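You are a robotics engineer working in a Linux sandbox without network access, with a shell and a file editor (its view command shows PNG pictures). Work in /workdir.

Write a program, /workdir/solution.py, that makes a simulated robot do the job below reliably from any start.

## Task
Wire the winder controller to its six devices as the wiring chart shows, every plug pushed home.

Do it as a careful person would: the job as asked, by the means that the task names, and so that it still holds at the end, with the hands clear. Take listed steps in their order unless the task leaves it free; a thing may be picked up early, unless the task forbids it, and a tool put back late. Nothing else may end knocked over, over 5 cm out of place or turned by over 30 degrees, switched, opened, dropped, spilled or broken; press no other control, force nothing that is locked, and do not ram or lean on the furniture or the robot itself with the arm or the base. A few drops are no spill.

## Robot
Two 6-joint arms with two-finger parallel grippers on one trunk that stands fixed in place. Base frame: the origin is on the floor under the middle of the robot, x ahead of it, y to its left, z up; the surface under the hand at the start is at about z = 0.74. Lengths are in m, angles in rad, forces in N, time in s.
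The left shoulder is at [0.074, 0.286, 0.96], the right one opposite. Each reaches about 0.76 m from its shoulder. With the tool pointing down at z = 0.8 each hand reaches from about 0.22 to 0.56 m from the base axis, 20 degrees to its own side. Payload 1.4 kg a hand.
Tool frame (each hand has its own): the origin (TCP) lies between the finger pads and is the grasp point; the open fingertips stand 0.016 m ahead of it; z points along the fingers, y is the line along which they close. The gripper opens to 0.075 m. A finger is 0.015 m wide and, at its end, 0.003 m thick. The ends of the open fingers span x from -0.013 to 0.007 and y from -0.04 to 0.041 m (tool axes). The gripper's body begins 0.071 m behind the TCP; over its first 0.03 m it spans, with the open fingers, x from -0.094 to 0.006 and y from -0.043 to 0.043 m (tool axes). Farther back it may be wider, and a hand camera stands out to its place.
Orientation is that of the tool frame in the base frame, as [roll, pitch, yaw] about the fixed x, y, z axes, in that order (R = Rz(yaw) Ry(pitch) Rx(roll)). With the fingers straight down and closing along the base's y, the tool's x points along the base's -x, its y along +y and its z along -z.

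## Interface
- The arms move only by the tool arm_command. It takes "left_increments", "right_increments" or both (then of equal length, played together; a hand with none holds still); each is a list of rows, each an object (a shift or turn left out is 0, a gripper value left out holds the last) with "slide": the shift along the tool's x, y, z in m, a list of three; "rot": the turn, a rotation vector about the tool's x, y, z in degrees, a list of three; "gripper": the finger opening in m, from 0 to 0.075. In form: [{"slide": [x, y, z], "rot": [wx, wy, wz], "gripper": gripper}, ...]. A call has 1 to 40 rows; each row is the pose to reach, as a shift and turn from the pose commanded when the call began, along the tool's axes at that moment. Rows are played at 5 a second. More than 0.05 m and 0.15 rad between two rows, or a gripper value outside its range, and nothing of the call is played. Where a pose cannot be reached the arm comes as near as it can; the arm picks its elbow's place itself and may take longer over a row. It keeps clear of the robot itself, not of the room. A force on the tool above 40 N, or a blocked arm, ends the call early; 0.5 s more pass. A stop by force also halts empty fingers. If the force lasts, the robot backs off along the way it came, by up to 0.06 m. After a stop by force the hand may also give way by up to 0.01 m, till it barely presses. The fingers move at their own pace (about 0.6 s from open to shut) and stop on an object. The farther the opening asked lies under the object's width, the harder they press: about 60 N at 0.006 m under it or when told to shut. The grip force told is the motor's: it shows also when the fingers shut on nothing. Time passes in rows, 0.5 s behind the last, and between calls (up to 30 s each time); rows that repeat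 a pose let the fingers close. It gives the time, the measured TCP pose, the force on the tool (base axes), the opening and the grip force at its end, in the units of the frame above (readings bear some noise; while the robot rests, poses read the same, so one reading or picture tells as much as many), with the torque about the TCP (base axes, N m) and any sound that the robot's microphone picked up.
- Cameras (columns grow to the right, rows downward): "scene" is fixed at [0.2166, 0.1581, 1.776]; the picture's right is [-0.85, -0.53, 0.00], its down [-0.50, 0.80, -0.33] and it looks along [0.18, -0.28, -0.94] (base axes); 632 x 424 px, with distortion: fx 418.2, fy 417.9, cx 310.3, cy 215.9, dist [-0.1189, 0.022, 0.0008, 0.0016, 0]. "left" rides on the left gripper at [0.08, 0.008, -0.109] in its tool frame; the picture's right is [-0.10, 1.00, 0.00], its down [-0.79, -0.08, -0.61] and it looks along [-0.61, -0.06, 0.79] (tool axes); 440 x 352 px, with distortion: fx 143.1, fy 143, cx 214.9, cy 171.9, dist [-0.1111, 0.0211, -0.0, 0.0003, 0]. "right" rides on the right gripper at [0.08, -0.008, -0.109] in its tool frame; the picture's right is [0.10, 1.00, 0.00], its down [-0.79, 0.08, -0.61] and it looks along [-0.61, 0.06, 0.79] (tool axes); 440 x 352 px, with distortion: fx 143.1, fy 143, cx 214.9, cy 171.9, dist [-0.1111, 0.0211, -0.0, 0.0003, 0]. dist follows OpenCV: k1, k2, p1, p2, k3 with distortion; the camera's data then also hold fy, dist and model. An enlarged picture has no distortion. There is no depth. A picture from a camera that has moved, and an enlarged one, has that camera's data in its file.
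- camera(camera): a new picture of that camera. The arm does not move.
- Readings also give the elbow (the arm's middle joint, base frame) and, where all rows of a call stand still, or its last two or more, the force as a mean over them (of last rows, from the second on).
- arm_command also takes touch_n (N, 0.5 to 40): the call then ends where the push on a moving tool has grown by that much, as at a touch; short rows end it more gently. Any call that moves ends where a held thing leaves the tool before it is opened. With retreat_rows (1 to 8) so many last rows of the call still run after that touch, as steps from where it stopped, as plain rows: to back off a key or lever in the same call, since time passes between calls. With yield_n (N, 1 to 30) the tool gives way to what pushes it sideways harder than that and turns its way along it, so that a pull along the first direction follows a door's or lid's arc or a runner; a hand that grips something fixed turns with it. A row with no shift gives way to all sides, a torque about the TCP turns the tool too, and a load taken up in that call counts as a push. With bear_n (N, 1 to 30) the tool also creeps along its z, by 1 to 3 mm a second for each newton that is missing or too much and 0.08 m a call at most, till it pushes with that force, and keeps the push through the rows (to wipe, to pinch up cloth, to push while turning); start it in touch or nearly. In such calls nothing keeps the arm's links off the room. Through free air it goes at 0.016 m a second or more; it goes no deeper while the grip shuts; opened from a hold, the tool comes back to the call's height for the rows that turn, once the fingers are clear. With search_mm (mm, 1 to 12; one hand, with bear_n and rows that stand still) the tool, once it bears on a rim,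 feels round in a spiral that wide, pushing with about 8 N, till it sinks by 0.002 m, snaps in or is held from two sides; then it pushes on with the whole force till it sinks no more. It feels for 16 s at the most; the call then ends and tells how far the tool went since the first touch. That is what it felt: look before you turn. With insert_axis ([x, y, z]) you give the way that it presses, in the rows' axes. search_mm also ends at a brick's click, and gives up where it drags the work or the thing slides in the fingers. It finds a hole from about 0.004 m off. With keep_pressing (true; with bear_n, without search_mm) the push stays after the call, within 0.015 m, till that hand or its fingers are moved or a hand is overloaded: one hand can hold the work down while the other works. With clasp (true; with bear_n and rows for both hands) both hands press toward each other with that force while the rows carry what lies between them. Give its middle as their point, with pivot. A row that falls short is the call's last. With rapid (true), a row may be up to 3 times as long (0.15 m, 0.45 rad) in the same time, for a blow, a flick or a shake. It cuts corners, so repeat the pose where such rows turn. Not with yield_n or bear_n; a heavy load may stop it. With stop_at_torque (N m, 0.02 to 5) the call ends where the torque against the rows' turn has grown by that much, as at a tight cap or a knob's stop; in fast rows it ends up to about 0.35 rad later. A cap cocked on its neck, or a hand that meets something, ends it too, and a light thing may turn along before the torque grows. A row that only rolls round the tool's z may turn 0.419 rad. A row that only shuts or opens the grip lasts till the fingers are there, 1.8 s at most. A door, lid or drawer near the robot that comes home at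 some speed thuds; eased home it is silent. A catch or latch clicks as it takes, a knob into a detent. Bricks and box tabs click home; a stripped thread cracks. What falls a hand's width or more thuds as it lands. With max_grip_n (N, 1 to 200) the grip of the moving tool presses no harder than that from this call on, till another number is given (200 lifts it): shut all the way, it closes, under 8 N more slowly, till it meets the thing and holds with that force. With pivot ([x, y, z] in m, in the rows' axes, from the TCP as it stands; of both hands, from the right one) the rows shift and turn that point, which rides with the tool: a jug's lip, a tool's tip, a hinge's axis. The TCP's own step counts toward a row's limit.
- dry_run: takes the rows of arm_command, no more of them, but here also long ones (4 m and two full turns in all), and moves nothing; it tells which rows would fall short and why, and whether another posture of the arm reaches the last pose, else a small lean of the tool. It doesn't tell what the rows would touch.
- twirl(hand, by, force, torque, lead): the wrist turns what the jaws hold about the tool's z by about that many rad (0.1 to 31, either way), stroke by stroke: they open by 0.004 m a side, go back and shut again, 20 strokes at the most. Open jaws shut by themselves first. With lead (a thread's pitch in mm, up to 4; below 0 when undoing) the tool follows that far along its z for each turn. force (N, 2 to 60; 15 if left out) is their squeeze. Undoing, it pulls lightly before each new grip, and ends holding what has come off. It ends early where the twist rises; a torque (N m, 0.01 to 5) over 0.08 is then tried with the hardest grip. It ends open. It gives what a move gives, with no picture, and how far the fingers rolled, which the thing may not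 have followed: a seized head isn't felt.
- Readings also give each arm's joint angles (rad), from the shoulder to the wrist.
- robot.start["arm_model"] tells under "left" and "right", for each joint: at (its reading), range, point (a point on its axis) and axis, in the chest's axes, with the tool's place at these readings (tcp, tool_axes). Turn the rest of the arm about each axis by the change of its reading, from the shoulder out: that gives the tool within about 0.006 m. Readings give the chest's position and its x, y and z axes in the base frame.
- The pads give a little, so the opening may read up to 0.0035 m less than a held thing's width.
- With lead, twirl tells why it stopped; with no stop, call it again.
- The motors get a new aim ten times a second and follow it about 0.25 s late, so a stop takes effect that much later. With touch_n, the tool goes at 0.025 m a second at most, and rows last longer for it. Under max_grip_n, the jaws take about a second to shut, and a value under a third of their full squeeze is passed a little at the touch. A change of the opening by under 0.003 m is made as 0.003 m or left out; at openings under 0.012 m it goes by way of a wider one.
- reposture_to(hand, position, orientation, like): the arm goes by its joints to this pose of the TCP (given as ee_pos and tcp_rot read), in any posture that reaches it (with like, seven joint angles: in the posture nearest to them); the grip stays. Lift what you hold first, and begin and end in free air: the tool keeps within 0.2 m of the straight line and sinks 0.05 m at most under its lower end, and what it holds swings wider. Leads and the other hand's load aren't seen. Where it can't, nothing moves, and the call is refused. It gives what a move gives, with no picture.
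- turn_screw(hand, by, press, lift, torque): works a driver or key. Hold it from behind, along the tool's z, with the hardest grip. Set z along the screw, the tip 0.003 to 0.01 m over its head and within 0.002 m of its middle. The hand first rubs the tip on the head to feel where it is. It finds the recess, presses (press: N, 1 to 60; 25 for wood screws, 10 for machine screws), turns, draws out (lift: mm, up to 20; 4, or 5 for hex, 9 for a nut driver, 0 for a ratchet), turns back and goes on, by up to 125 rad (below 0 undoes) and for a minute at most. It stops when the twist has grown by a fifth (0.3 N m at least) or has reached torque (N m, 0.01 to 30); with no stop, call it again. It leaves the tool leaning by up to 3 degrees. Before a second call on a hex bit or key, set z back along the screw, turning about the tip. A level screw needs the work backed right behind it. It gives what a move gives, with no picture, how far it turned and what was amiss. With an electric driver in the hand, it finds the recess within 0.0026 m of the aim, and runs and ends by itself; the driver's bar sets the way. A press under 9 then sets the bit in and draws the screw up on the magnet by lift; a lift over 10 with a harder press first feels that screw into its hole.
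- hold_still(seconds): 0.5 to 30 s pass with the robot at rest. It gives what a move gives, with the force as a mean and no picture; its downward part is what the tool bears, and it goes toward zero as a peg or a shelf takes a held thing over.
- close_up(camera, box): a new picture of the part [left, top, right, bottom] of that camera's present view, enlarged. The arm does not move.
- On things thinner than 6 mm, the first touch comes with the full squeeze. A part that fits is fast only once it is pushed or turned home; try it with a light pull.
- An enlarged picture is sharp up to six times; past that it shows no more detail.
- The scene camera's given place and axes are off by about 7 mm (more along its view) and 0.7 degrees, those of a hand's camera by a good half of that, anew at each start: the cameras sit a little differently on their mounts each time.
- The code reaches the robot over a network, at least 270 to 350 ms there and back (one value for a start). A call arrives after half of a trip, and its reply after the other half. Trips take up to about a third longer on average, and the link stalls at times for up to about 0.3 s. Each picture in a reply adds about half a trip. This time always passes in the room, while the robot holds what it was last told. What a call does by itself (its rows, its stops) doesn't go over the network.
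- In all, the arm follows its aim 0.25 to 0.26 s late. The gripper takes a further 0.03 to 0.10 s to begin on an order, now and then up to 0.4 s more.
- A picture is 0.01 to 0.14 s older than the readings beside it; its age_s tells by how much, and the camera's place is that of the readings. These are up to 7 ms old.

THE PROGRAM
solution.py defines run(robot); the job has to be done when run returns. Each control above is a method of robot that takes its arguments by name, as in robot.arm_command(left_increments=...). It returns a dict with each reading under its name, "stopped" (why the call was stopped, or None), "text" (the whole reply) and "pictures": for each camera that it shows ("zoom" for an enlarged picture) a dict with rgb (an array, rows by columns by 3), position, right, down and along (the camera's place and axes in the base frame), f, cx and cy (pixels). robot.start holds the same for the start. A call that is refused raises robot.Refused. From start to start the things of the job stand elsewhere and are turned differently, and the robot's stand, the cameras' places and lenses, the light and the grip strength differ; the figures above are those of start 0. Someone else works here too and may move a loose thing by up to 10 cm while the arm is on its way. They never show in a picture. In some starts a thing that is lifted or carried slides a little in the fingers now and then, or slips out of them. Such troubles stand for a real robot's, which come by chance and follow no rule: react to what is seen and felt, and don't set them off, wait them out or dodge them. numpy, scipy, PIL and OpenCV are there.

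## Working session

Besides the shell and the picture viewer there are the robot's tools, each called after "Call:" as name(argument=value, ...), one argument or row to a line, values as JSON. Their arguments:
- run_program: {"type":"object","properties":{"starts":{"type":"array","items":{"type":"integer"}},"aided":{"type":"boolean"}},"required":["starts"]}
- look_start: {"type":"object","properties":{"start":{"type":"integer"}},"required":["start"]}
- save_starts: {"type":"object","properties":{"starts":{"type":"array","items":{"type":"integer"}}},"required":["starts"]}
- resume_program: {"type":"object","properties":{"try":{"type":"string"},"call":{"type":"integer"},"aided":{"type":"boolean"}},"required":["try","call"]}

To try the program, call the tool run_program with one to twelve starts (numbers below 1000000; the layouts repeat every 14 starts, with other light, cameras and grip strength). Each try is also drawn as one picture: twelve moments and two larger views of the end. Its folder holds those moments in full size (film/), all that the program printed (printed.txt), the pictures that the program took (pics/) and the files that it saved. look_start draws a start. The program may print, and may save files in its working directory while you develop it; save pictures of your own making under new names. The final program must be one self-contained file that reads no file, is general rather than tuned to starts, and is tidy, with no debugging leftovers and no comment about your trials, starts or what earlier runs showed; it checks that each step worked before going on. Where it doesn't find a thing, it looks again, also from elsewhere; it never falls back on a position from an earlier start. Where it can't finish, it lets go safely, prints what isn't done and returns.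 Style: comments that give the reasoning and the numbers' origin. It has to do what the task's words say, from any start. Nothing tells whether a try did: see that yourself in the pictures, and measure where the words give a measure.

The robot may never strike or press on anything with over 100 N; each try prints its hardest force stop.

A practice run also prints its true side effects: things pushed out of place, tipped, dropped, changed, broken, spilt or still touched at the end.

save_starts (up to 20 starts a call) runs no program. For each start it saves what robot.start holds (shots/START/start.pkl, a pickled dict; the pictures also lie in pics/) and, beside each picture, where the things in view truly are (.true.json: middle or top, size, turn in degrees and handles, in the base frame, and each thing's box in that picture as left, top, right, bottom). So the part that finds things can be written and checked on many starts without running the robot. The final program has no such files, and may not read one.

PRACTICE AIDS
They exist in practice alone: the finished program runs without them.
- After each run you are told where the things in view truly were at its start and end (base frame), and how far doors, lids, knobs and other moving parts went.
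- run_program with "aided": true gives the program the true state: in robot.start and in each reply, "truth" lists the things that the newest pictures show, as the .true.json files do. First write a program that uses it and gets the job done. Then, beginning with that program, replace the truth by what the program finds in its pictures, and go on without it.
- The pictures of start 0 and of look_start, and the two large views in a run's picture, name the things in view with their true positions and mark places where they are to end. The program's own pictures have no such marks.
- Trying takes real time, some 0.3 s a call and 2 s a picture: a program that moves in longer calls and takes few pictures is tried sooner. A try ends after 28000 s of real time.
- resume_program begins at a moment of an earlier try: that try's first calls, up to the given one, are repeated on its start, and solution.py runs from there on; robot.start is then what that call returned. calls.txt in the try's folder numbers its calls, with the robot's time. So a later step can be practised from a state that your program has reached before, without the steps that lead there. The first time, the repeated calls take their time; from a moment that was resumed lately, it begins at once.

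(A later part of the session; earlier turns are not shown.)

View /workdir/v/m.png

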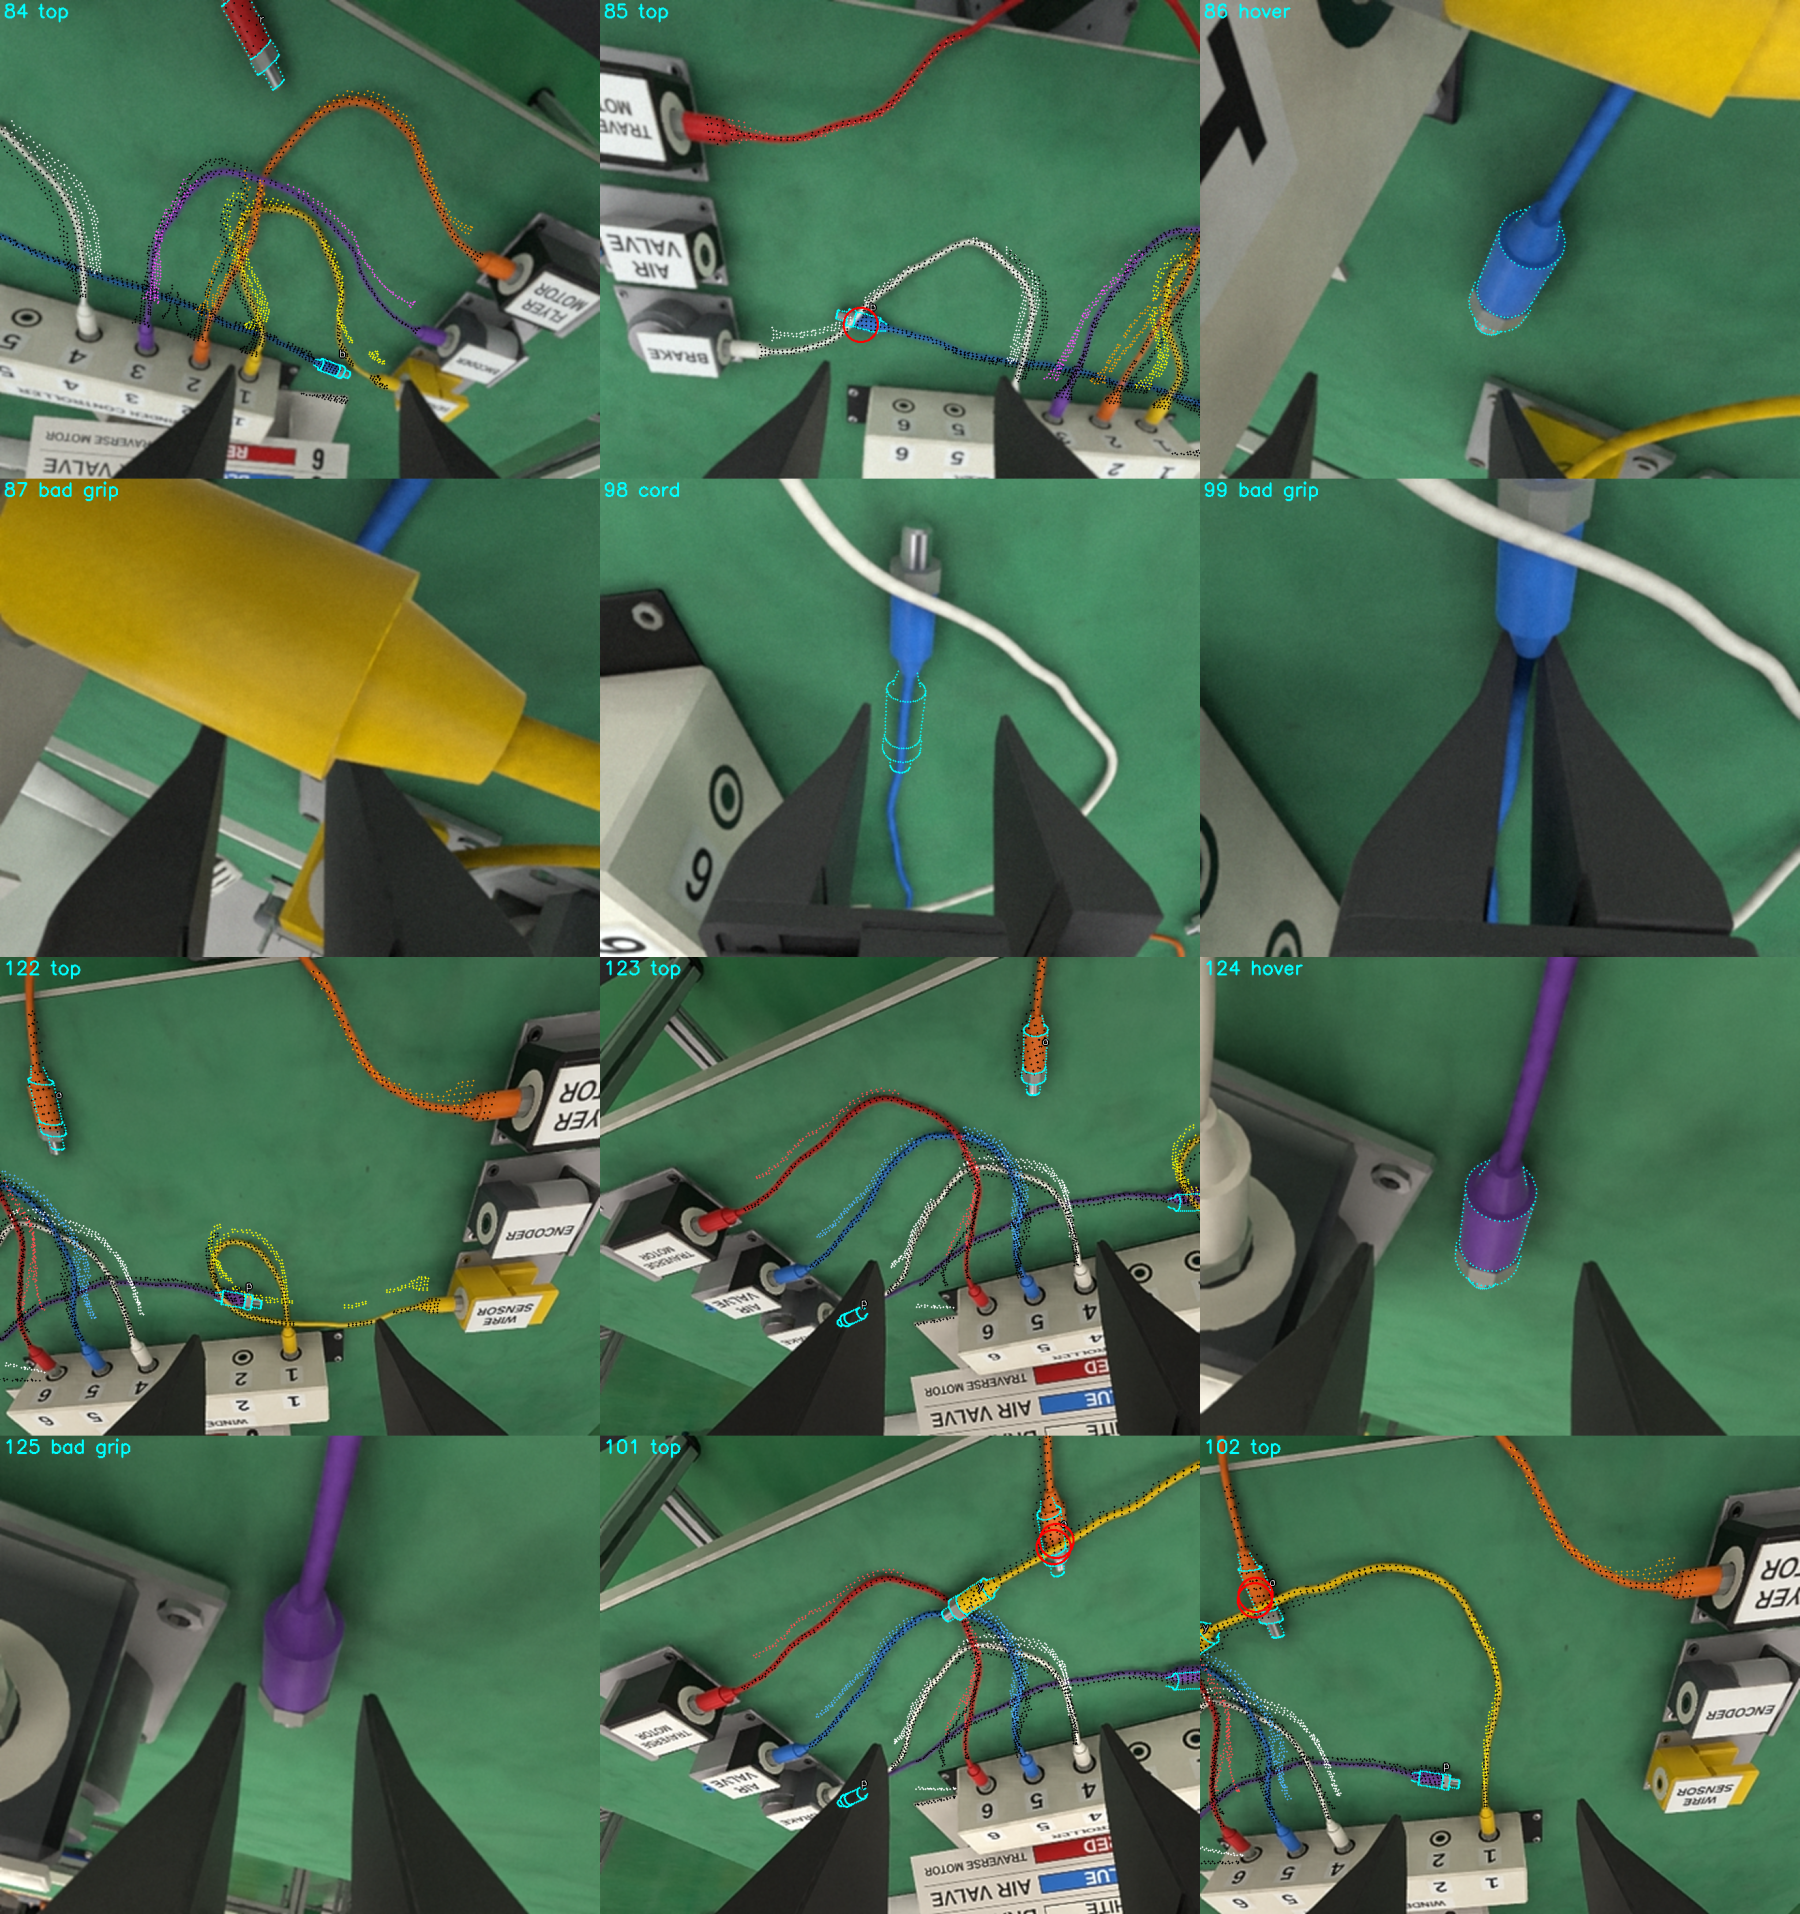

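```bash
cd /workdir; ls; wc -l src/*.py; cat src/10_base.py src/20_arm.py
```

```text
dev
pics
runs
shots
solution.py
src
src_v1
src_v2
src_v3
start0
v
   237 src/10_base.py
   202 src/20_arm.py
    96 src/30_rings.py
   101 src/35_cell.py
   214 src/40_plugs.py
    69 src/45_cords.py
   100 src/47_chart.py
   163 src/50_space.py
   202 src/60_bench.py
   189 src/70_hands.py
   240 src/80_job.py
  1813 total
import itertools
import math
from collections import Counter, namedtuple

import cv2
import numpy as np
from scipy.ndimage import map_coordinates
from scipy.optimize import linear_sum_assignment
from scipy.sparse.csgraph import dijkstra, minimum_spanning_tree
from scipy.spatial.distance import cdist
from scipy.spatial.transform import Rotation

rad = math.radians
AHEAD, ACROSS, UP = np.eye(3)

# ---- Sizes of the parts (m), measured in enlarged pictures -------------------------------
BENCH_Z = 0.74
SOCKET_Z = 0.782                                   # all sockets are level, 42 mm over the bench
# The three rows of sockets: how many, how far apart, and the radius of the ring printed round each.
ROW_COUNT = {"controller": 6, "left": 3, "right": 3}
ROW_PITCH = {"controller": 0.06, "left": 0.09, "right": 0.09}
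RING_RADIUS = {"controller": 0.0132, "left": 0.0177, "right": 0.0177}
# A plug along its axis, from its middle: cone, coloured barrel, nut, pin.
TAIL, BARREL_REAR, BARREL_FRONT, NUT_FRONT, PIN_TIP = -0.028, -0.018, 0.008, 0.016, 0.028
CORD_RADIUS, CONE_RADII, BARREL_RADIUS, NUT_RADIUS, PIN_RADIUS = 0.0022, (0.0035, 0.006), 0.008, 0.0087, 0.0049
LEAD_SPAN = 0.466                                  # between the middles of a taut lead's plugs
LYING_Z = BENCH_Z + 0.0083                         # axis of a plug that lies on its nut's flat
# Sections of a finger in the tool frame: z, front x, rear x, thickness.
FINGER = np.array([[16, -6, 4, 3], [4, -15, 6, 5], [-10, -28, 7, 9], [-35, -51, 7, 25], [-50, -80, 7, 33],
                   [-62, -94, 7, 38]]) / 1000
APEX_SPREAD = 0.0034                               # the fingers' apexes are this much farther apart than the opening
FULL_OPEN = 0.075


class Trouble(Exception):
    """A step did not work; the message says which."""


# ---- Geometry: these work on single vectors and 4 x 4 poses, and on arrays of them -----------
def norm(v):
    return np.linalg.norm(v, axis=-1)


def unit(v):
    return v / norm(v)[..., None]


def dot(a, b):
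    return (a * b).sum(-1)


def apply(rotation, v):
    return (rotation @ np.asarray(v)[..., None])[..., 0]


def turn(axis, angle=1.0):
    """Rotation matrix for a turn about the axis by its length times the angle."""
    vector = np.asarray(angle, float)[..., None] * axis
    return Rotation.from_rotvec(vector.reshape(-1, 3)).as_matrix().reshape(*vector.shape, 3)


def turn_vector(matrix):
    return Rotation.from_matrix(matrix).as_rotvec()


def wrap(angle):
    return (angle + math.pi) % (2 * math.pi) - math.pi


def level(heading):
    return np.stack([np.cos(heading), np.sin(heading), np.zeros_like(heading)], -1)


def flat(v):
    return v * [1, 1, 0]


def heading_of(v):
    return np.arctan2(v[..., 1], v[..., 0])


def angle_about(axis, a, b):
    """The turn about the axis that brings a in line with b."""
    return np.arctan2(dot(axis, np.cross(a, b)), dot(a, b) - dot(a, axis) * dot(b, axis))


def pose(rotation, position):
    t = np.zeros(np.broadcast_shapes(np.shape(rotation)[:-2], np.shape(position)[:-1]) + (4, 4))
    t[..., :3, :3], t[..., :3, 3], t[..., 3, 3] = rotation, position, 1
    return t


def inverse(t):
    back = np.swapaxes(t[..., :3, :3], -1, -2)
    return pose(back, -apply(back, t[..., :3, 3]))


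def carry(t, points):
    return apply(t[..., :3, :3], points) + t[..., :3, 3]


def shifted(t, shift):
    return pose(t[..., :3, :3], t[..., :3, 3] + shift)


def between(a, b, share):
    rotation = turn(turn_vector(b[:3, :3] @ a[:3, :3].T), share) @ a[:3, :3]
    return pose(rotation, a[:3, 3] + np.multiply.outer(share, b[:3, 3] - a[:3, 3]))


def gap(a, b):
    """Distance and angle between two poses."""
    return norm(a[:3, 3] - b[:3, 3]), norm(turn_vector(a[:3, :3] @ b[:3, :3].T))


def frame(middle, axis):
    """The frame of a plug or socket: x along its axis, y level."""
    across = unit(np.cross(UP, axis))
    return pose(np.stack([axis, across, np.cross(axis, across)], -1), middle)


def tool_axes(heading, tilt):
    """Fingers down and tilted forward along the heading, the camera behind them."""
    return turn(UP, heading) @ turn(ACROSS, math.pi - np.asarray(tilt))


def fit_numbers(misfits, numbers, rounds=8):
    """Gauss-Newton on misfits that are 1 at their usual size; those beyond 2 count less and less."""
    for k in range(rounds):
        now = misfits(numbers)
        slopes = np.column_stack([misfits(numbers + 1e-6 * change) - now for change in np.eye(len(numbers))]) / 1e-6
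        weight = (1 + (now / 2) ** 2) ** (-0.5 if k else 0.0)
        numbers = numbers - np.linalg.solve((slopes.T * weight) @ slopes + np.eye(len(numbers)), (slopes.T * weight) @ now)
    return numbers


class Chain:
    """An arm's kinematics: a base turn, three parallel pitch joints and two wrist joints that cross."""
    JOINTS = [0, 1, 3, 4, 5, 6]                    # the third of the seven readings is a dummy

    def __init__(self, start, side):
        model = start["arm_model"][side]
        chest = pose(np.array(start["chest axes"]).T, start["chest position"])
        self.zero, self.limits, point, axis = (np.array(model[key])[self.JOINTS]
                                               for key in ("at", "range", "point", "axis"))
        self.point, self.axis = carry(chest, point), unit(apply(chest[:3, :3], axis))
        self.tool = chest @ pose(Rotation.from_matrix(np.array(model["tool_axes"]).T).as_matrix(), model["tcp"])
        self.wrist = self.point[4] + self.axis[4] * dot(self.point[5] - self.point[4], self.axis[4])
        self.wrist_in_tool = carry(inverse(self.tool), self.wrist)

    def forward(self, joints):
        rotations = turn(self.axis, joints - self.zero)
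        links = pose(rotations, self.point - apply(rotations, self.point))
        tool = self.tool
        for k in range(5, -1, -1):
            tool = links[..., k, :, :] @ tool
        return tool

    def levers(self, joints):
        """How far (m) the hand's weight, 0.1 m up the gripper, hangs out from each joint's axis."""
        heights = carry(self.forward(joints[..., None, :] + 1e-4 * np.eye(7, 6)), [-0.04, 0.0, -0.1])[..., 2]
        return (heights[..., :6] - heights[..., 6:]) / 1e-4

    def solve(self, tool):
        """Joint angles for a tool pose, and the elbow's bend (below 0: out of reach)."""
        axis, point, pitch = self.axis, self.point, self.axis[1]
        wrist = carry(tool, self.wrist_in_tool)
        base = angle_about(axis[0], self.wrist - point[0], wrist - point[0])
        undo = turn(axis[0], -base)
        rest = undo @ tool[..., :3, :3] @ self.tool[:3, :3].T
        # The wrist's swing alone takes the last axis out of the arm's plane.
        swing = np.arcsin(np.clip(dot(pitch, rest @ axis[5]), -1, 1)) - math.asin(pitch @ axis[5])
        swing = swing * np.sign(np.linalg.det([pitch, axis[4], axis[5]]))
        swung = turn(axis[4], swing)
        total = angle_about(pitch, swung @ axis[5], rest @ axis[5])
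        pitched = turn(pitch, total)
        spin = angle_about(axis[5], axis[4], np.swapaxes(pitched @ swung, -1, -2) @ rest @ axis[4])
        # Upper arm and forearm make a triangle with the line from the shoulder to the fourth joint.
        line = apply(undo, wrist - point[0]) + point[0] - pitched @ (self.wrist - point[3]) - point[1]
        upper, fore = point[2] - point[1], point[3] - point[2]
        cosine = (dot(line, line) - upper @ upper - fore @ fore) / (2 * norm(upper) * norm(fore))
        bend = np.arccos(np.clip(cosine, -1, 1))
        elbow = bend - angle_about(pitch, upper, fore)
        shoulder = angle_about(pitch, upper + turn(pitch, elbow) @ fore, line)
        joints = self.zero + np.stack([base, shoulder, elbow, wrap(total - shoulder - elbow), swing, spin], -1)
        joints[..., 5] = wrap(joints[..., 5])
        return joints, np.where(cosine < 1, bend, 1 - cosine)


class View:
    """A picture, with the camera's pose (axes: right, down, along) in the base frame."""

    def __init__(self, picture):
        self.rgb = picture["rgb"].astype(np.float32)
        self.f = picture["f"]
        self.centre = np.array([picture["cx"], picture["cy"]])
        self.dist = np.array(picture.get("dist", np.zeros(5)), float)
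        axes = np.column_stack([picture[key] for key in ("right", "down", "along")])
        self.camera = pose(Rotation.from_matrix(axes).as_matrix(), picture["position"])

    @property
    def eye(self):
        return self.camera[:3, 3]

    def project(self, points):
        local = (np.asarray(points) - self.eye) @ self.camera[:3, :3]
        slope = local[..., :2] / np.maximum(local[..., 2:], 1e-3)
        square = (slope ** 2).sum(-1, keepdims=True)
        return self.centre + self.f * slope * (1 + self.dist[0] * square + self.dist[1] * square ** 2)

    def rays(self, pixels):
        """Lines of sight in the camera's own axes (for enlarged pictures, which have no distortion)."""
        slope = (np.asarray(pixels, float) - self.centre) / self.f
        return unit(np.concatenate([slope, np.ones_like(slope[..., :1])], -1))

    def on_level(self, pixels, height):
        rays = self.rays(pixels) @ self.camera[:3, :3].T
        return self.eye + rays * (height - self.eye[2]) / np.minimum(rays[..., 2:], -1e-3)

    def inside(self, pixels, margin=0):
        size = np.array(self.rgb.shape[1::-1])
        return ((pixels >= margin) & (pixels <= size - 1 - margin)).all(-1)

    def pixel_size(self, point):
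        """Off the camera's axis things are drawn larger, by the cosine one way and by its square the other."""
        sight = point - self.eye
        return norm(sight) * np.abs(unit(sight) @ self.camera[:3, 2]) ** 1.5 / self.f


def sample(image, pixels):
    """Bilinear values of a grey or colour image."""
    where = [pixels[..., 1], pixels[..., 0]]
    if image.ndim == 2:
        return map_coordinates(image, where, order=1, mode="nearest")
    return np.stack([sample(image[..., k], pixels) for k in range(image.shape[2])], -1)


# ---- The arms ----------------------------------------------------------------------------
# How far (rad) friction lets each motor trail its command, from slow strokes to and fro.
JOINT_LAG = np.array([0.004, 0.013, 0.010, 0.008, 0.008, 0.008])
# The joints' stiffness (N m a rad): the torque told in a push, over how far each then trails its command.
STIFFNESS = np.array([80, 80, 80, 15, 10, 10])
# How far a joint trails its motor, from pictures of the same pose; gravity takes up the play of the others.
GEAR_PLAY = np.array([0.0025, 0.0005, 0.0, 0.0, 0.0015, 0.001])
# What the readings miss, with its usual size and spread: each joint's offset (rad) and sag (rad per m of lever),
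# then the turn (rad) and shift (m) of the shoulder's seat, and of the camera's.
USUAL_ERROR = np.r_[np.zeros(6), 0, 0.028, 0.025, 0.08, 0.08, 0, 0, -0.02, 0, np.zeros(9)]
ERROR_SPREAD = np.r_[0.01, 0.012, 0.02, 0.04, 0.04, 0.06, 1e-3, 0.015, 0.03, 0.035, 0.08, 1e-3,
                     0.007, 0.007, 1e-3, [0.005] * 3, [0.005] * 3, [0.004] * 3]


def finger_sections(opening):
    """Corners of the fingers' sections in the tool frame: finger, section, corner, xyz."""
    return np.array([[[[x, side * (opening / 2 + y), z] for x in (front, rear) for y in (0, thick)]
                      for z, front, rear, thick in FINGER] for side in (1, -1)])


def finger_apexes(opening):
    """The corners of the two fingertips that the hand camera sees."""
    return np.array([[FINGER[0, 2], side * (opening + APEX_SPREAD) / 2, FINGER[0, 0]] for side in (1, -1)])


class Arm:
    """One arm. Poses given to it and by it are true ones: the readings with the calibration applied."""

    def __init__(self, robot, side):
        self.robot, self.side = robot, side
        self.sign = 1 if side == "left" else -1
        self.chain = Chain(robot.start, side)
        self.note(robot.start)
        self.take_error(USUAL_ERROR)
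        self.lens = View(robot.start["pictures"][side])
        self.mount = inverse(self.reading) @ self.lens.camera
        self.command = self.reading.copy()         # rows count from the commanded pose, so it is tracked
        self.going = np.zeros(6)                   # which way each joint moved last, -1 to 1
        # Raised beside the trunk, the hand is out of the other's way.
        self.rest = pose(tool_axes(self.sign * rad(30), 0.0), [0.25, self.sign * 0.46, 1.0])
        # Each call costs nearly a second, so rows (command, opening) wait till a reading or a picture is needed.
        self.waiting, self.aim = [], None
        self.parked, self.heard, self.hitch = False, "", None

    def take_error(self, error):
        self.error, self.offsets, self.sag = error, error[:6], error[6:12]
        shoulder = self.chain.point[0]
        self.base_error = pose(turn(error[12:15]), shoulder - turn(error[12:15]) @ shoulder + error[15:18])
        self.mount_error = pose(turn(error[18:21]), error[21:])

    def note(self, reply):
        side = self.side
        self.reply = reply
        self.reading = pose(Rotation.from_euler("xyz", reply[side + "_tcp_rot"]).as_matrix(), reply[side + "_ee_pos"])
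        self.joints = np.array(reply[side + "_joint angles"])[Chain.JOINTS]
        self.force = np.array(reply[side + "_wrist_force"])
        self.width = reply[side + "_gripper_width"]

    def nudge(self, joints, change):
        """What a small change of the joint angles does to a pose in the base frame."""
        return self.chain.forward(joints + change) @ inverse(self.chain.forward(joints))

    def corrected(self, stated, joints, going, levers):
        return self.base_error @ self.nudge(joints, self.offsets - GEAR_PLAY * going - self.sag * levers) @ stated

    @property
    def tool(self):
        return self.corrected(self.reading, self.joints, self.going, self.chain.levers(self.joints))

    @property
    def camera_in_tool(self):
        return self.mount @ self.mount_error

    def solve(self, tool):
        """The motors' angles for a true pose."""
        joints = self.chain.solve(inverse(self.base_error) @ tool)[0] - self.offsets
        return joints + self.sag * self.chain.levers(joints + self.sag * self.chain.levers(joints))

    def reached(self, joints):
        """The true pose for the motors' angles."""
        return self.base_error @ self.chain.forward(joints + self.offsets - self.sag * self.chain.levers(joints))

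    def room(self, tool):
        """How far (rad) the tightest joint is from its limit at a true pose; below 0: no reach."""
        joints, bend = self.chain.solve(inverse(self.base_error) @ tool)
        low, high = self.chain.limits.T + self.offsets
        # An elbow that is nearly straight cannot push along the arm, so it counts as a limit too.
        return np.minimum(np.minimum(joints - low, high - joints).min(-1), bend - 0.25)

    def winding(self, joints, point, force):
        """How far the motors must aim past these angles for a point of the tool to push with a force.

        A command that merely lies beyond the touch would tip the soft wrist by half a degree a newton.
        """
        places = carry(self.chain.forward(joints[..., None, :] + 1e-5 * np.eye(7, 6)), point)
        return dot(places[..., :6, :] - places[..., 6:, :], force[..., None, :]) / 1e-5 / STIFFNESS

    @property
    def end(self):
        """Where the hand will be once the waiting rows are played."""
        return self.reached(self.aim) if self.waiting else self.tool

    @property
    def last_command(self):
        return self.waiting[-1][0] if self.waiting else self.command

    def path(self, tools, step, by_joints=False):
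        """The motors' angles, a row each, through true poses on straight lines or by the joints."""
        rows = []
        for start, goal in zip([self.end, *tools], tools):
            distance, angle = gap(start, goal)
            count = max(1, math.ceil(max(distance / step, angle / 0.125)))
            rows.append(np.linspace(self.solve(start), self.solve(goal), count + 1)[1:] if by_joints
                        else self.solve(between(start, goal, np.arange(1, count + 1) / count)))
        return np.concatenate(rows)

    def add(self, path, opening=None, winding=0.0):
        """Adds a path to the waiting rows, leading each joint by its friction's lag and its play."""
        self.parked, self.aim = False, self.solve(self.end)
        for aim, more in zip(path, np.broadcast_to(winding, path.shape)):
            # A joint that is to move by 3 mrad or more must be led by the whole lag.
            self.going, self.aim = np.clip(self.going + (aim - self.aim) / 0.0015, -1, 1), aim
            command = self.chain.forward(np.clip(aim + self.going * (JOINT_LAG + GEAR_PLAY) + more, *self.chain.limits.T))
            distance, angle = gap(self.last_command, command)
            count = max(1, math.ceil(max(distance / 0.049, angle / 0.147)))       # a row may be 0.05 m and 0.15 rad
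            self.waiting += [(row, opening) for row in between(self.last_command, command, np.arange(1, count + 1) / count)]

    def follow(self, tools, opening=None, step=0.03):
        self.add(self.path(tools, step), opening)

    def grip(self, opening):
        """A row that only works the fingers lasts till they are there."""
        self.aim = self.solve(self.end)
        self.waiting.append((self.last_command, opening))

    def play(self):
        """Plays the waiting rows, 40 to a call; tells whether all of them were played."""
        waiting, self.waiting, self.heard = self.waiting, [], ""
        for first in range(0, len(waiting), 40):
            rows = []
            for command, opening in waiting[first:first + 40]:
                step = inverse(self.command) @ command
                rows.append({"slide": step[:3, 3].tolist(), "rot": np.degrees(turn_vector(step[:3, :3])).tolist(),
                             **({} if opening is None else {"gripper": opening})})
            self.note(self.robot.arm_command(**{self.side + "_increments": rows}))
            self.command = command
            self.heard += str(self.reply.get("heard", ""))
            self.hitch = self.reply["stopped"] or next((self.reply[key] for key in self.reply if "out of reach" in key), None)
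            if self.hitch:                         # the robot's command is then where the hand has got to
                self.going, self.command = np.zeros(6), self.reading.copy()
                return False
        return True

    def arrive(self):
        """Plays rows that are to end in free air."""
        if self.waiting and not self.play():
            raise Trouble(f"the {self.side} hand was stopped on its way: {self.hitch}")

    def take_bearings(self, share=1.0):
        """In free air the command is the reading plus the lag. Taking it so makes up for what the motors sag."""
        self.command = self.nudge(self.joints, share * self.going * JOINT_LAG) @ self.reading

    def look(self, point, zoom):
        """An enlarged picture round a point given in the base frame."""
        self.arrive()
        self.lens.camera = self.tool @ self.camera_in_tool
        size = np.array(self.lens.rgb.shape[1::-1], float)
        half = size / zoom / 2
        middle = np.clip(self.lens.project(point), half, size - half)
        reply = self.robot.close_up(camera=self.side, box=[float(v) for v in (*(middle - half), *(middle + half))])
        view = View(reply["pictures"]["zoom"])
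        view.arm, view.width = self, self.width
        view.state = view.camera, self.joints, self.going, self.chain.levers(self.joints)
        self.place(view)
        # By the time of the picture the joints have settled, and have crept up by a quarter of their lag.
        self.reading = view.state[0] @ inverse(self.mount)
        self.take_bearings(0.75)
        return view

    def place(self, view):
        """Gives a view of this arm the camera's and the tool's true poses, by the present calibration."""
        view.camera = self.corrected(*view.state) @ self.mount_error
        view.tool = view.camera @ inverse(self.camera_in_tool)

    def viewpoint(self, point, heading, slant, distance, most=60):
        """A tool pose that has the point in the part of the picture that the fingers leave free.

        The camera looks at it along the heading, slanted from the vertical. The free part reaches from
        19 degrees behind the fingers' direction to 33 ahead of it. Other headings and slants are tried in turn.
        """
        options = [(abs(swing) + abs(more) + abs(ahead - 12) / 2, swing, more, ahead)
                   for swing in range(-60, 61, 15) for more in (-10, 0, 10, 20) for ahead in (2, 12, 20) if abs(swing) <= most]
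        for _, swing, more, ahead in sorted(options):
            way, angle = heading + rad(swing), slant + rad(more)
            eye = point + distance * (math.cos(angle) * UP - math.sin(angle) * level(way))
            axes = tool_axes(way, angle - rad(ahead))
            tool = pose(axes, eye - axes @ self.mount[:3, 3])
            if self.room(tool) > 0.1 and tool[2, 3] > BENCH_Z + 0.125:
                return tool
        return None
```

```bash
cd /workdir; cat src/70_hands.py
```

```text
# ---- Handling a lead -----------------------------------------------------------------------
PIN_LENGTH = PIN_TIP - NUT_FRONT
PLUG_WIDTH = 0.0135, 0.0165                        # the 16 mm barrel reads 15; a cord caught beside it adds 2.5
CORD_WIDTH = 0.001, 0.0055                         # the pads give, so the 4.4 mm cord reads less
IN_HAND_SPREAD = np.array([0.004, 0.0007, 0.002, 0.1, 0.03])     # flat pads leave a plug free in their plane only
TWISTS = np.radians([0, 6, 12, 6, 0, -6, -12, -6, 0, 6, 0, 0])


class Push:
    """A held plug on its way into a socket. Depths are those of the pin's tip inside the face."""

    def __init__(self, arm, socket, held, roll):
        self.arm, self.socket, self.held, self.roll = arm, socket, held, roll

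    def tool_at(self, depth, twist=0.0):
        return seat(self.socket) @ back_by(PIN_LENGTH - np.asarray(depth)) @ rolled(self.roll + twist) @ inverse(self.held)

    @property
    def depth(self):
        """As the motors read it, which is too deep by 0.4 mm for each newton of push."""
        return carry(inverse(self.socket) @ self.arm.tool @ self.held, PIN_TIP * AHEAD)[0]

    def press(self, tools, forces):
        """Goes through the poses, bearing along the socket with these forces."""
        path = self.arm.solve(np.asarray(tools))
        self.arm.add(path, winding=self.arm.winding(path, self.held[:3, 3], np.outer(forces, self.socket[:3, 0])))
        lag = gap(self.arm.last_command, self.arm.end)[0]
        done = self.arm.play()
        P = inverse(self.socket) @ self.arm.tool @ self.held @ rolled(-self.roll)
        print(f"  press {forces[-1]:.0f}: lag {lag:.3f} tip", np.round(carry(P, PIN_TIP * AHEAD) * 1000, 1), "rot", np.round(np.degrees(turn_vector(P[:3, :3])), 1), "F", np.round(self.arm.force @ self.socket[:3, :3], 1), "M", np.round(np.array(self.arm.reply[self.arm.side + "_torque"]) @ self.socket[:3, :3], 2), self.arm.heard, (self.arm.reply["stopped"] or "")[:60])
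        return done

    def twisting(self, depth):
        """Poses that twist the plug to and fro, as far as the joints allow."""
        free = TWISTS[self.arm.room(self.tool_at(depth, TWISTS)) > 0.02]
        return self.tool_at(depth, np.clip(TWISTS, free.min(initial=0), free.max(initial=0)))

    def feel(self, radius):
        """A spiral out and back in, bearing lightly on the face, lets the pin drop into the hole."""
        count = round(radius / 0.000125)
        turns = np.arange(count) * 2 * math.pi / 7
        radii = radius * np.interp(np.arange(count), [-1, 0.75 * count, count - 1], [0, 1, 0])
        circling = radii[:, None] * np.column_stack([0 * turns, np.cos(turns), np.sin(turns)])
        spiral = shifted(self.tool_at(0.005), apply(self.socket[:3, :3], circling))
        self.press([*self.tool_at([-0.003, 0.001]), *spiral, *self.tool_at([0.008] * 2)], [0, 1.5, *[3] * count, 8, 8])

    def drive(self):
        """Pushes ever harder till the plug snaps in; tells whether it is home.

        The least cant jams the pin against any push the arm can give, and twisting frees it.
        """
        for forces in ((13, 21), (20, 26), (25, 31)):
            done = self.press(self.twisting(PIN_LENGTH), np.linspace(*forces, len(TWISTS)))
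            if "snap" in self.arm.heard:
                return True
            if not done:
                break
        # A stopped call tells no sound, so a light pull decides: only a plug that is home stays in.
        self.press(self.twisting(0.008), [-4.0] * len(TWISTS))
        return self.depth > 0.007


class Hands(Bench):
    """Taking, laying and plugging in. Each of these checks itself, and raises Trouble if it didn't work."""

    def pinch(self, arm, tool, grasp, narrow, widths):
        """Goes down to a grasp's pose and shuts the fingers."""
        # The fingers narrow while their tips are still above any cord that lies alongside, so as not to catch it.
        above = shifted(tool, max(0.0, grasp.depth - 0.001) * UP)
        arm.follow([shifted(tool, HOVER / 2), above, above], grasp.opening, step=0.01)
        arm.play()
        short = arm.tool[2, 3] - above[2, 3]
        if short < 0.005:
            arm.grip(narrow)
            arm.follow([shifted(tool, -0.001 * UP)] * 3)
            arm.grip(0.0)
            arm.play()
        print("  down", np.round((arm.tool - tool)[:3, 3] * 1000, 1), f"short {short * 1000:.1f} width {arm.width * 1000:.1f}")
        if not widths[0] < arm.width < widths[1]:
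            DEBUG(arm.look(tool[:3, 3], 3.5), "bad grip")
            self.let_go(arm, UP)
            raise Trouble("the fingers were held up" if short >= 0.005 else "the fingers shut on the wrong thing")

    def take_plug(self, arm, colour, plug, grasp):
        """Picks a plug up and gives its frame in the tool's."""
        self.travel(arm, shifted(plug @ grasp.take, HOVER), 0.045)
        view = arm.look(plug[:3, 3], 3.5)
        self.note_plugs(view)
        DEBUG(view, "hover", plug=(view.plugs[colour] or [plug])[0])
        near = [other for other in view.plugs[colour] if alike(plug, other)]
        if not near:
            raise Trouble(f"the {colour} plug is no longer where it was seen")
        print("  plug", np.round(near[0][:3, 3] * 1000, 1), "moved", np.round((near[0] - plug)[:3, 3] * 1000, 1))
        self.pinch(arm, near[0] @ grasp.take, grasp, 2 * BARREL_RADIUS + 0.002, PLUG_WIDTH)
        arm.follow([shifted(arm.end, HOVER)], step=0.02)
        self.lying[colour] = [other for other in self.lying[colour] if other is not near[0]]
        return inverse(grasp.hold)

    def take_cord(self, arm, colour, stretch, grasp):
        """Picks a cord up at a straight stretch."""
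        self.travel(arm, shifted(stretch @ grasp.take, HOVER), 0.045)
        view = arm.look(stretch[:3, 3], 2.5)
        DEBUG(view, "cord", plug=stretch)
        seen = straight_stretch(cord_points(view, colour, self.hidden(view)), stretch[:3, 3])
        if seen is None or abs(seen[:3, 0] @ stretch[:3, 0]) < 0.9:
            raise Trouble(f"the {colour} cord is no longer where it was seen")
        self.pinch(arm, shifted(stretch, seen[:3, 3] - stretch[:3, 3]) @ grasp.take, grasp, 0.013, CORD_WIDTH)
        arm.follow([shifted(arm.end, HOVER)], step=0.02)

    def held_plug(self, arm, colour, held, point):
        """Looks how the plug lies in the fingers: its frame in the tool's, and the view."""
        view = arm.look(point, 4)
        self.check_hold(arm, PLUG_WIDTH)
        expected = view.tool @ held
        plug, share = fit_plug(view, expected, expected, IN_HAND_SPREAD)
        if share < 0.75:                           # it has slid or tipped between the pads, farther than a fit reaches
            slides = np.array(list(itertools.product(np.arange(-0.016, 0.0161, 0.002), [0], np.arange(-0.008, 0.0081, 0.002))))
            plugs = (expected @ pose(turn(ACROSS, np.radians(np.arange(-36, 37, 6)))[:, None], slides)).reshape(-1, 4, 4)
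            masks_of(view)
            starts = plugs[np.argsort(-plug_likeness(view, colour, plugs))[:24:3]]
            plug, share = max([(plug, share), *(fit_plug(view, start, start, IN_HAND_SPREAD) for start in starts)], key=lambda fit: fit[1])
        moved = inverse(expected) @ plug
        print("  in hand", np.round(moved[:3, 3] * 1000, 1), np.round(np.degrees(turn_vector(moved[:3, :3])), 1), f"{share:.2f}", arm.width)
        return inverse(view.tool) @ plug, view

    @staticmethod
    def check_hold(arm, widths):
        if arm.width < widths[0]:
            raise Trouble("the lead slipped out of the fingers")

    @staticmethod
    def let_go(arm, way):
        """Opens the fingers with no load on them, and draws the hand back."""
        arm.follow([arm.end] * 2)
        arm.grip(0.028)
        arm.follow([shifted(arm.end, 0.045 * way)], step=0.02)

    def put_down(self, arm, held, plug, tether=None):
        """Lays the held plug on the bench and lets go of it."""
        tool = plug @ inverse(held)
        self.travel(arm, shifted(tool, HOVER), held=held, tether=tether)
        arm.follow([shifted(tool, 0.002 * UP)], step=0.015)
        self.let_go(arm, UP)
        arm.arrive()

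    def lay(self, arm, length, spot, end, held=None, tether=None):
        """Draws the lead out from under other cords by lifting it till it hangs, and lays it down on top of them.

        The plug at that length from the hand lands on the spot; the hand ends at the end pose.
        """
        here, away = arm.end, flat(end[:3, 3] - spot)
        if length > 0.3:
            first, top = (hoisted(arm, over, length) for over in (here[:3, 3], spot))
        else:
            first, top = (pose(tool[:3, :3], flat(over) + (BENCH_Z + 0.05 + length) * UP)
                          for tool, over in ((here, here[:3, 3]), (end, spot)))
        # A hand that sinks as fast as it moves off leaves the lead straight, and neither drags nor pushes its plug.
        sunk = min(0.6 * length, norm(away))
        share = min(1.0, (sunk + 0.05) / (top[2, 3] - end[2, 3]))
        halfway = pose(between(top, end, share)[:3, :3], flat(spot) + sunk * unit(away) + (BENCH_Z + length - sunk) * UP)
        for tool, step in ((first, 0.04), (top, 0.025), (shifted(top, -0.045 * UP), 0.015), (halfway, 0.035), (end, 0.035)):
            if tool is end or (arm.room(tool) > 0.03 and not (tether and norm(tool[:3, 3] - tether[0]) > tether[1])):
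                self.travel(arm, tool, held=held, tether=tether, step=step)
            else:
                print("  lay: pose left out", np.round(tool[:3, 3], 3), arm.room(tool))

    def insert(self, arm, colour, name, held, tether):
        """Pushes the held plug home and lets go of it."""
        push = Push(arm, self.socket(name), held, push_cost(arm, self.socket(name), inverse(held), self.fixed())[1])
        self.travel(arm, push.tool_at(PIN_LENGTH - LEAD_IN), held=held, tether=tether)
        # Bearing with 8 N, the tip reads up to 5 mm deep on the rim, and over 6 mm in the hole.
        for radius, in_hole in ((0.003, 0.005), (0.004, 0.004), (0.003, 0.003), (0.0045, 0.003)):
            arm.follow([push.tool_at(-0.008)], step=0.0125)
            push.held, view = self.held_plug(arm, colour, push.held, push.socket[:3, 3])
            plug = view.tool @ push.held
            seen, score = fit_socket(view, name[0], push.socket, finger_mask(view) | hull_mask(view, plug_solids(plug), 1))
            print("  socket", np.round((inverse(push.socket) @ seen)[:3, 3] * 1000, 1), f"{score:.2f}", "depth", round(push.depth * 1000, 1))
            DEBUG(view, "near", plug=plug, socket=seen)
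            if score > 0.7:
                push.socket = seen
            if push_cost(arm, push.socket, inverse(push.held), self.fixed(), push.roll)[0] > 50:
                raise Trouble(f"the {colour} plug cannot be pushed home as it is held")
            push.feel(radius)
            if "snap" in arm.heard or (push.depth > in_hole and push.drive()):
                self.seated[name] = colour
                arm.follow([push.tool_at(PIN_LENGTH)])
                return self.let_go(arm, -arm.end[:3, 2])
        arm.follow([push.tool_at(-0.02)], step=0.01)
        raise Trouble(f"the {colour} plug did not go home")
```

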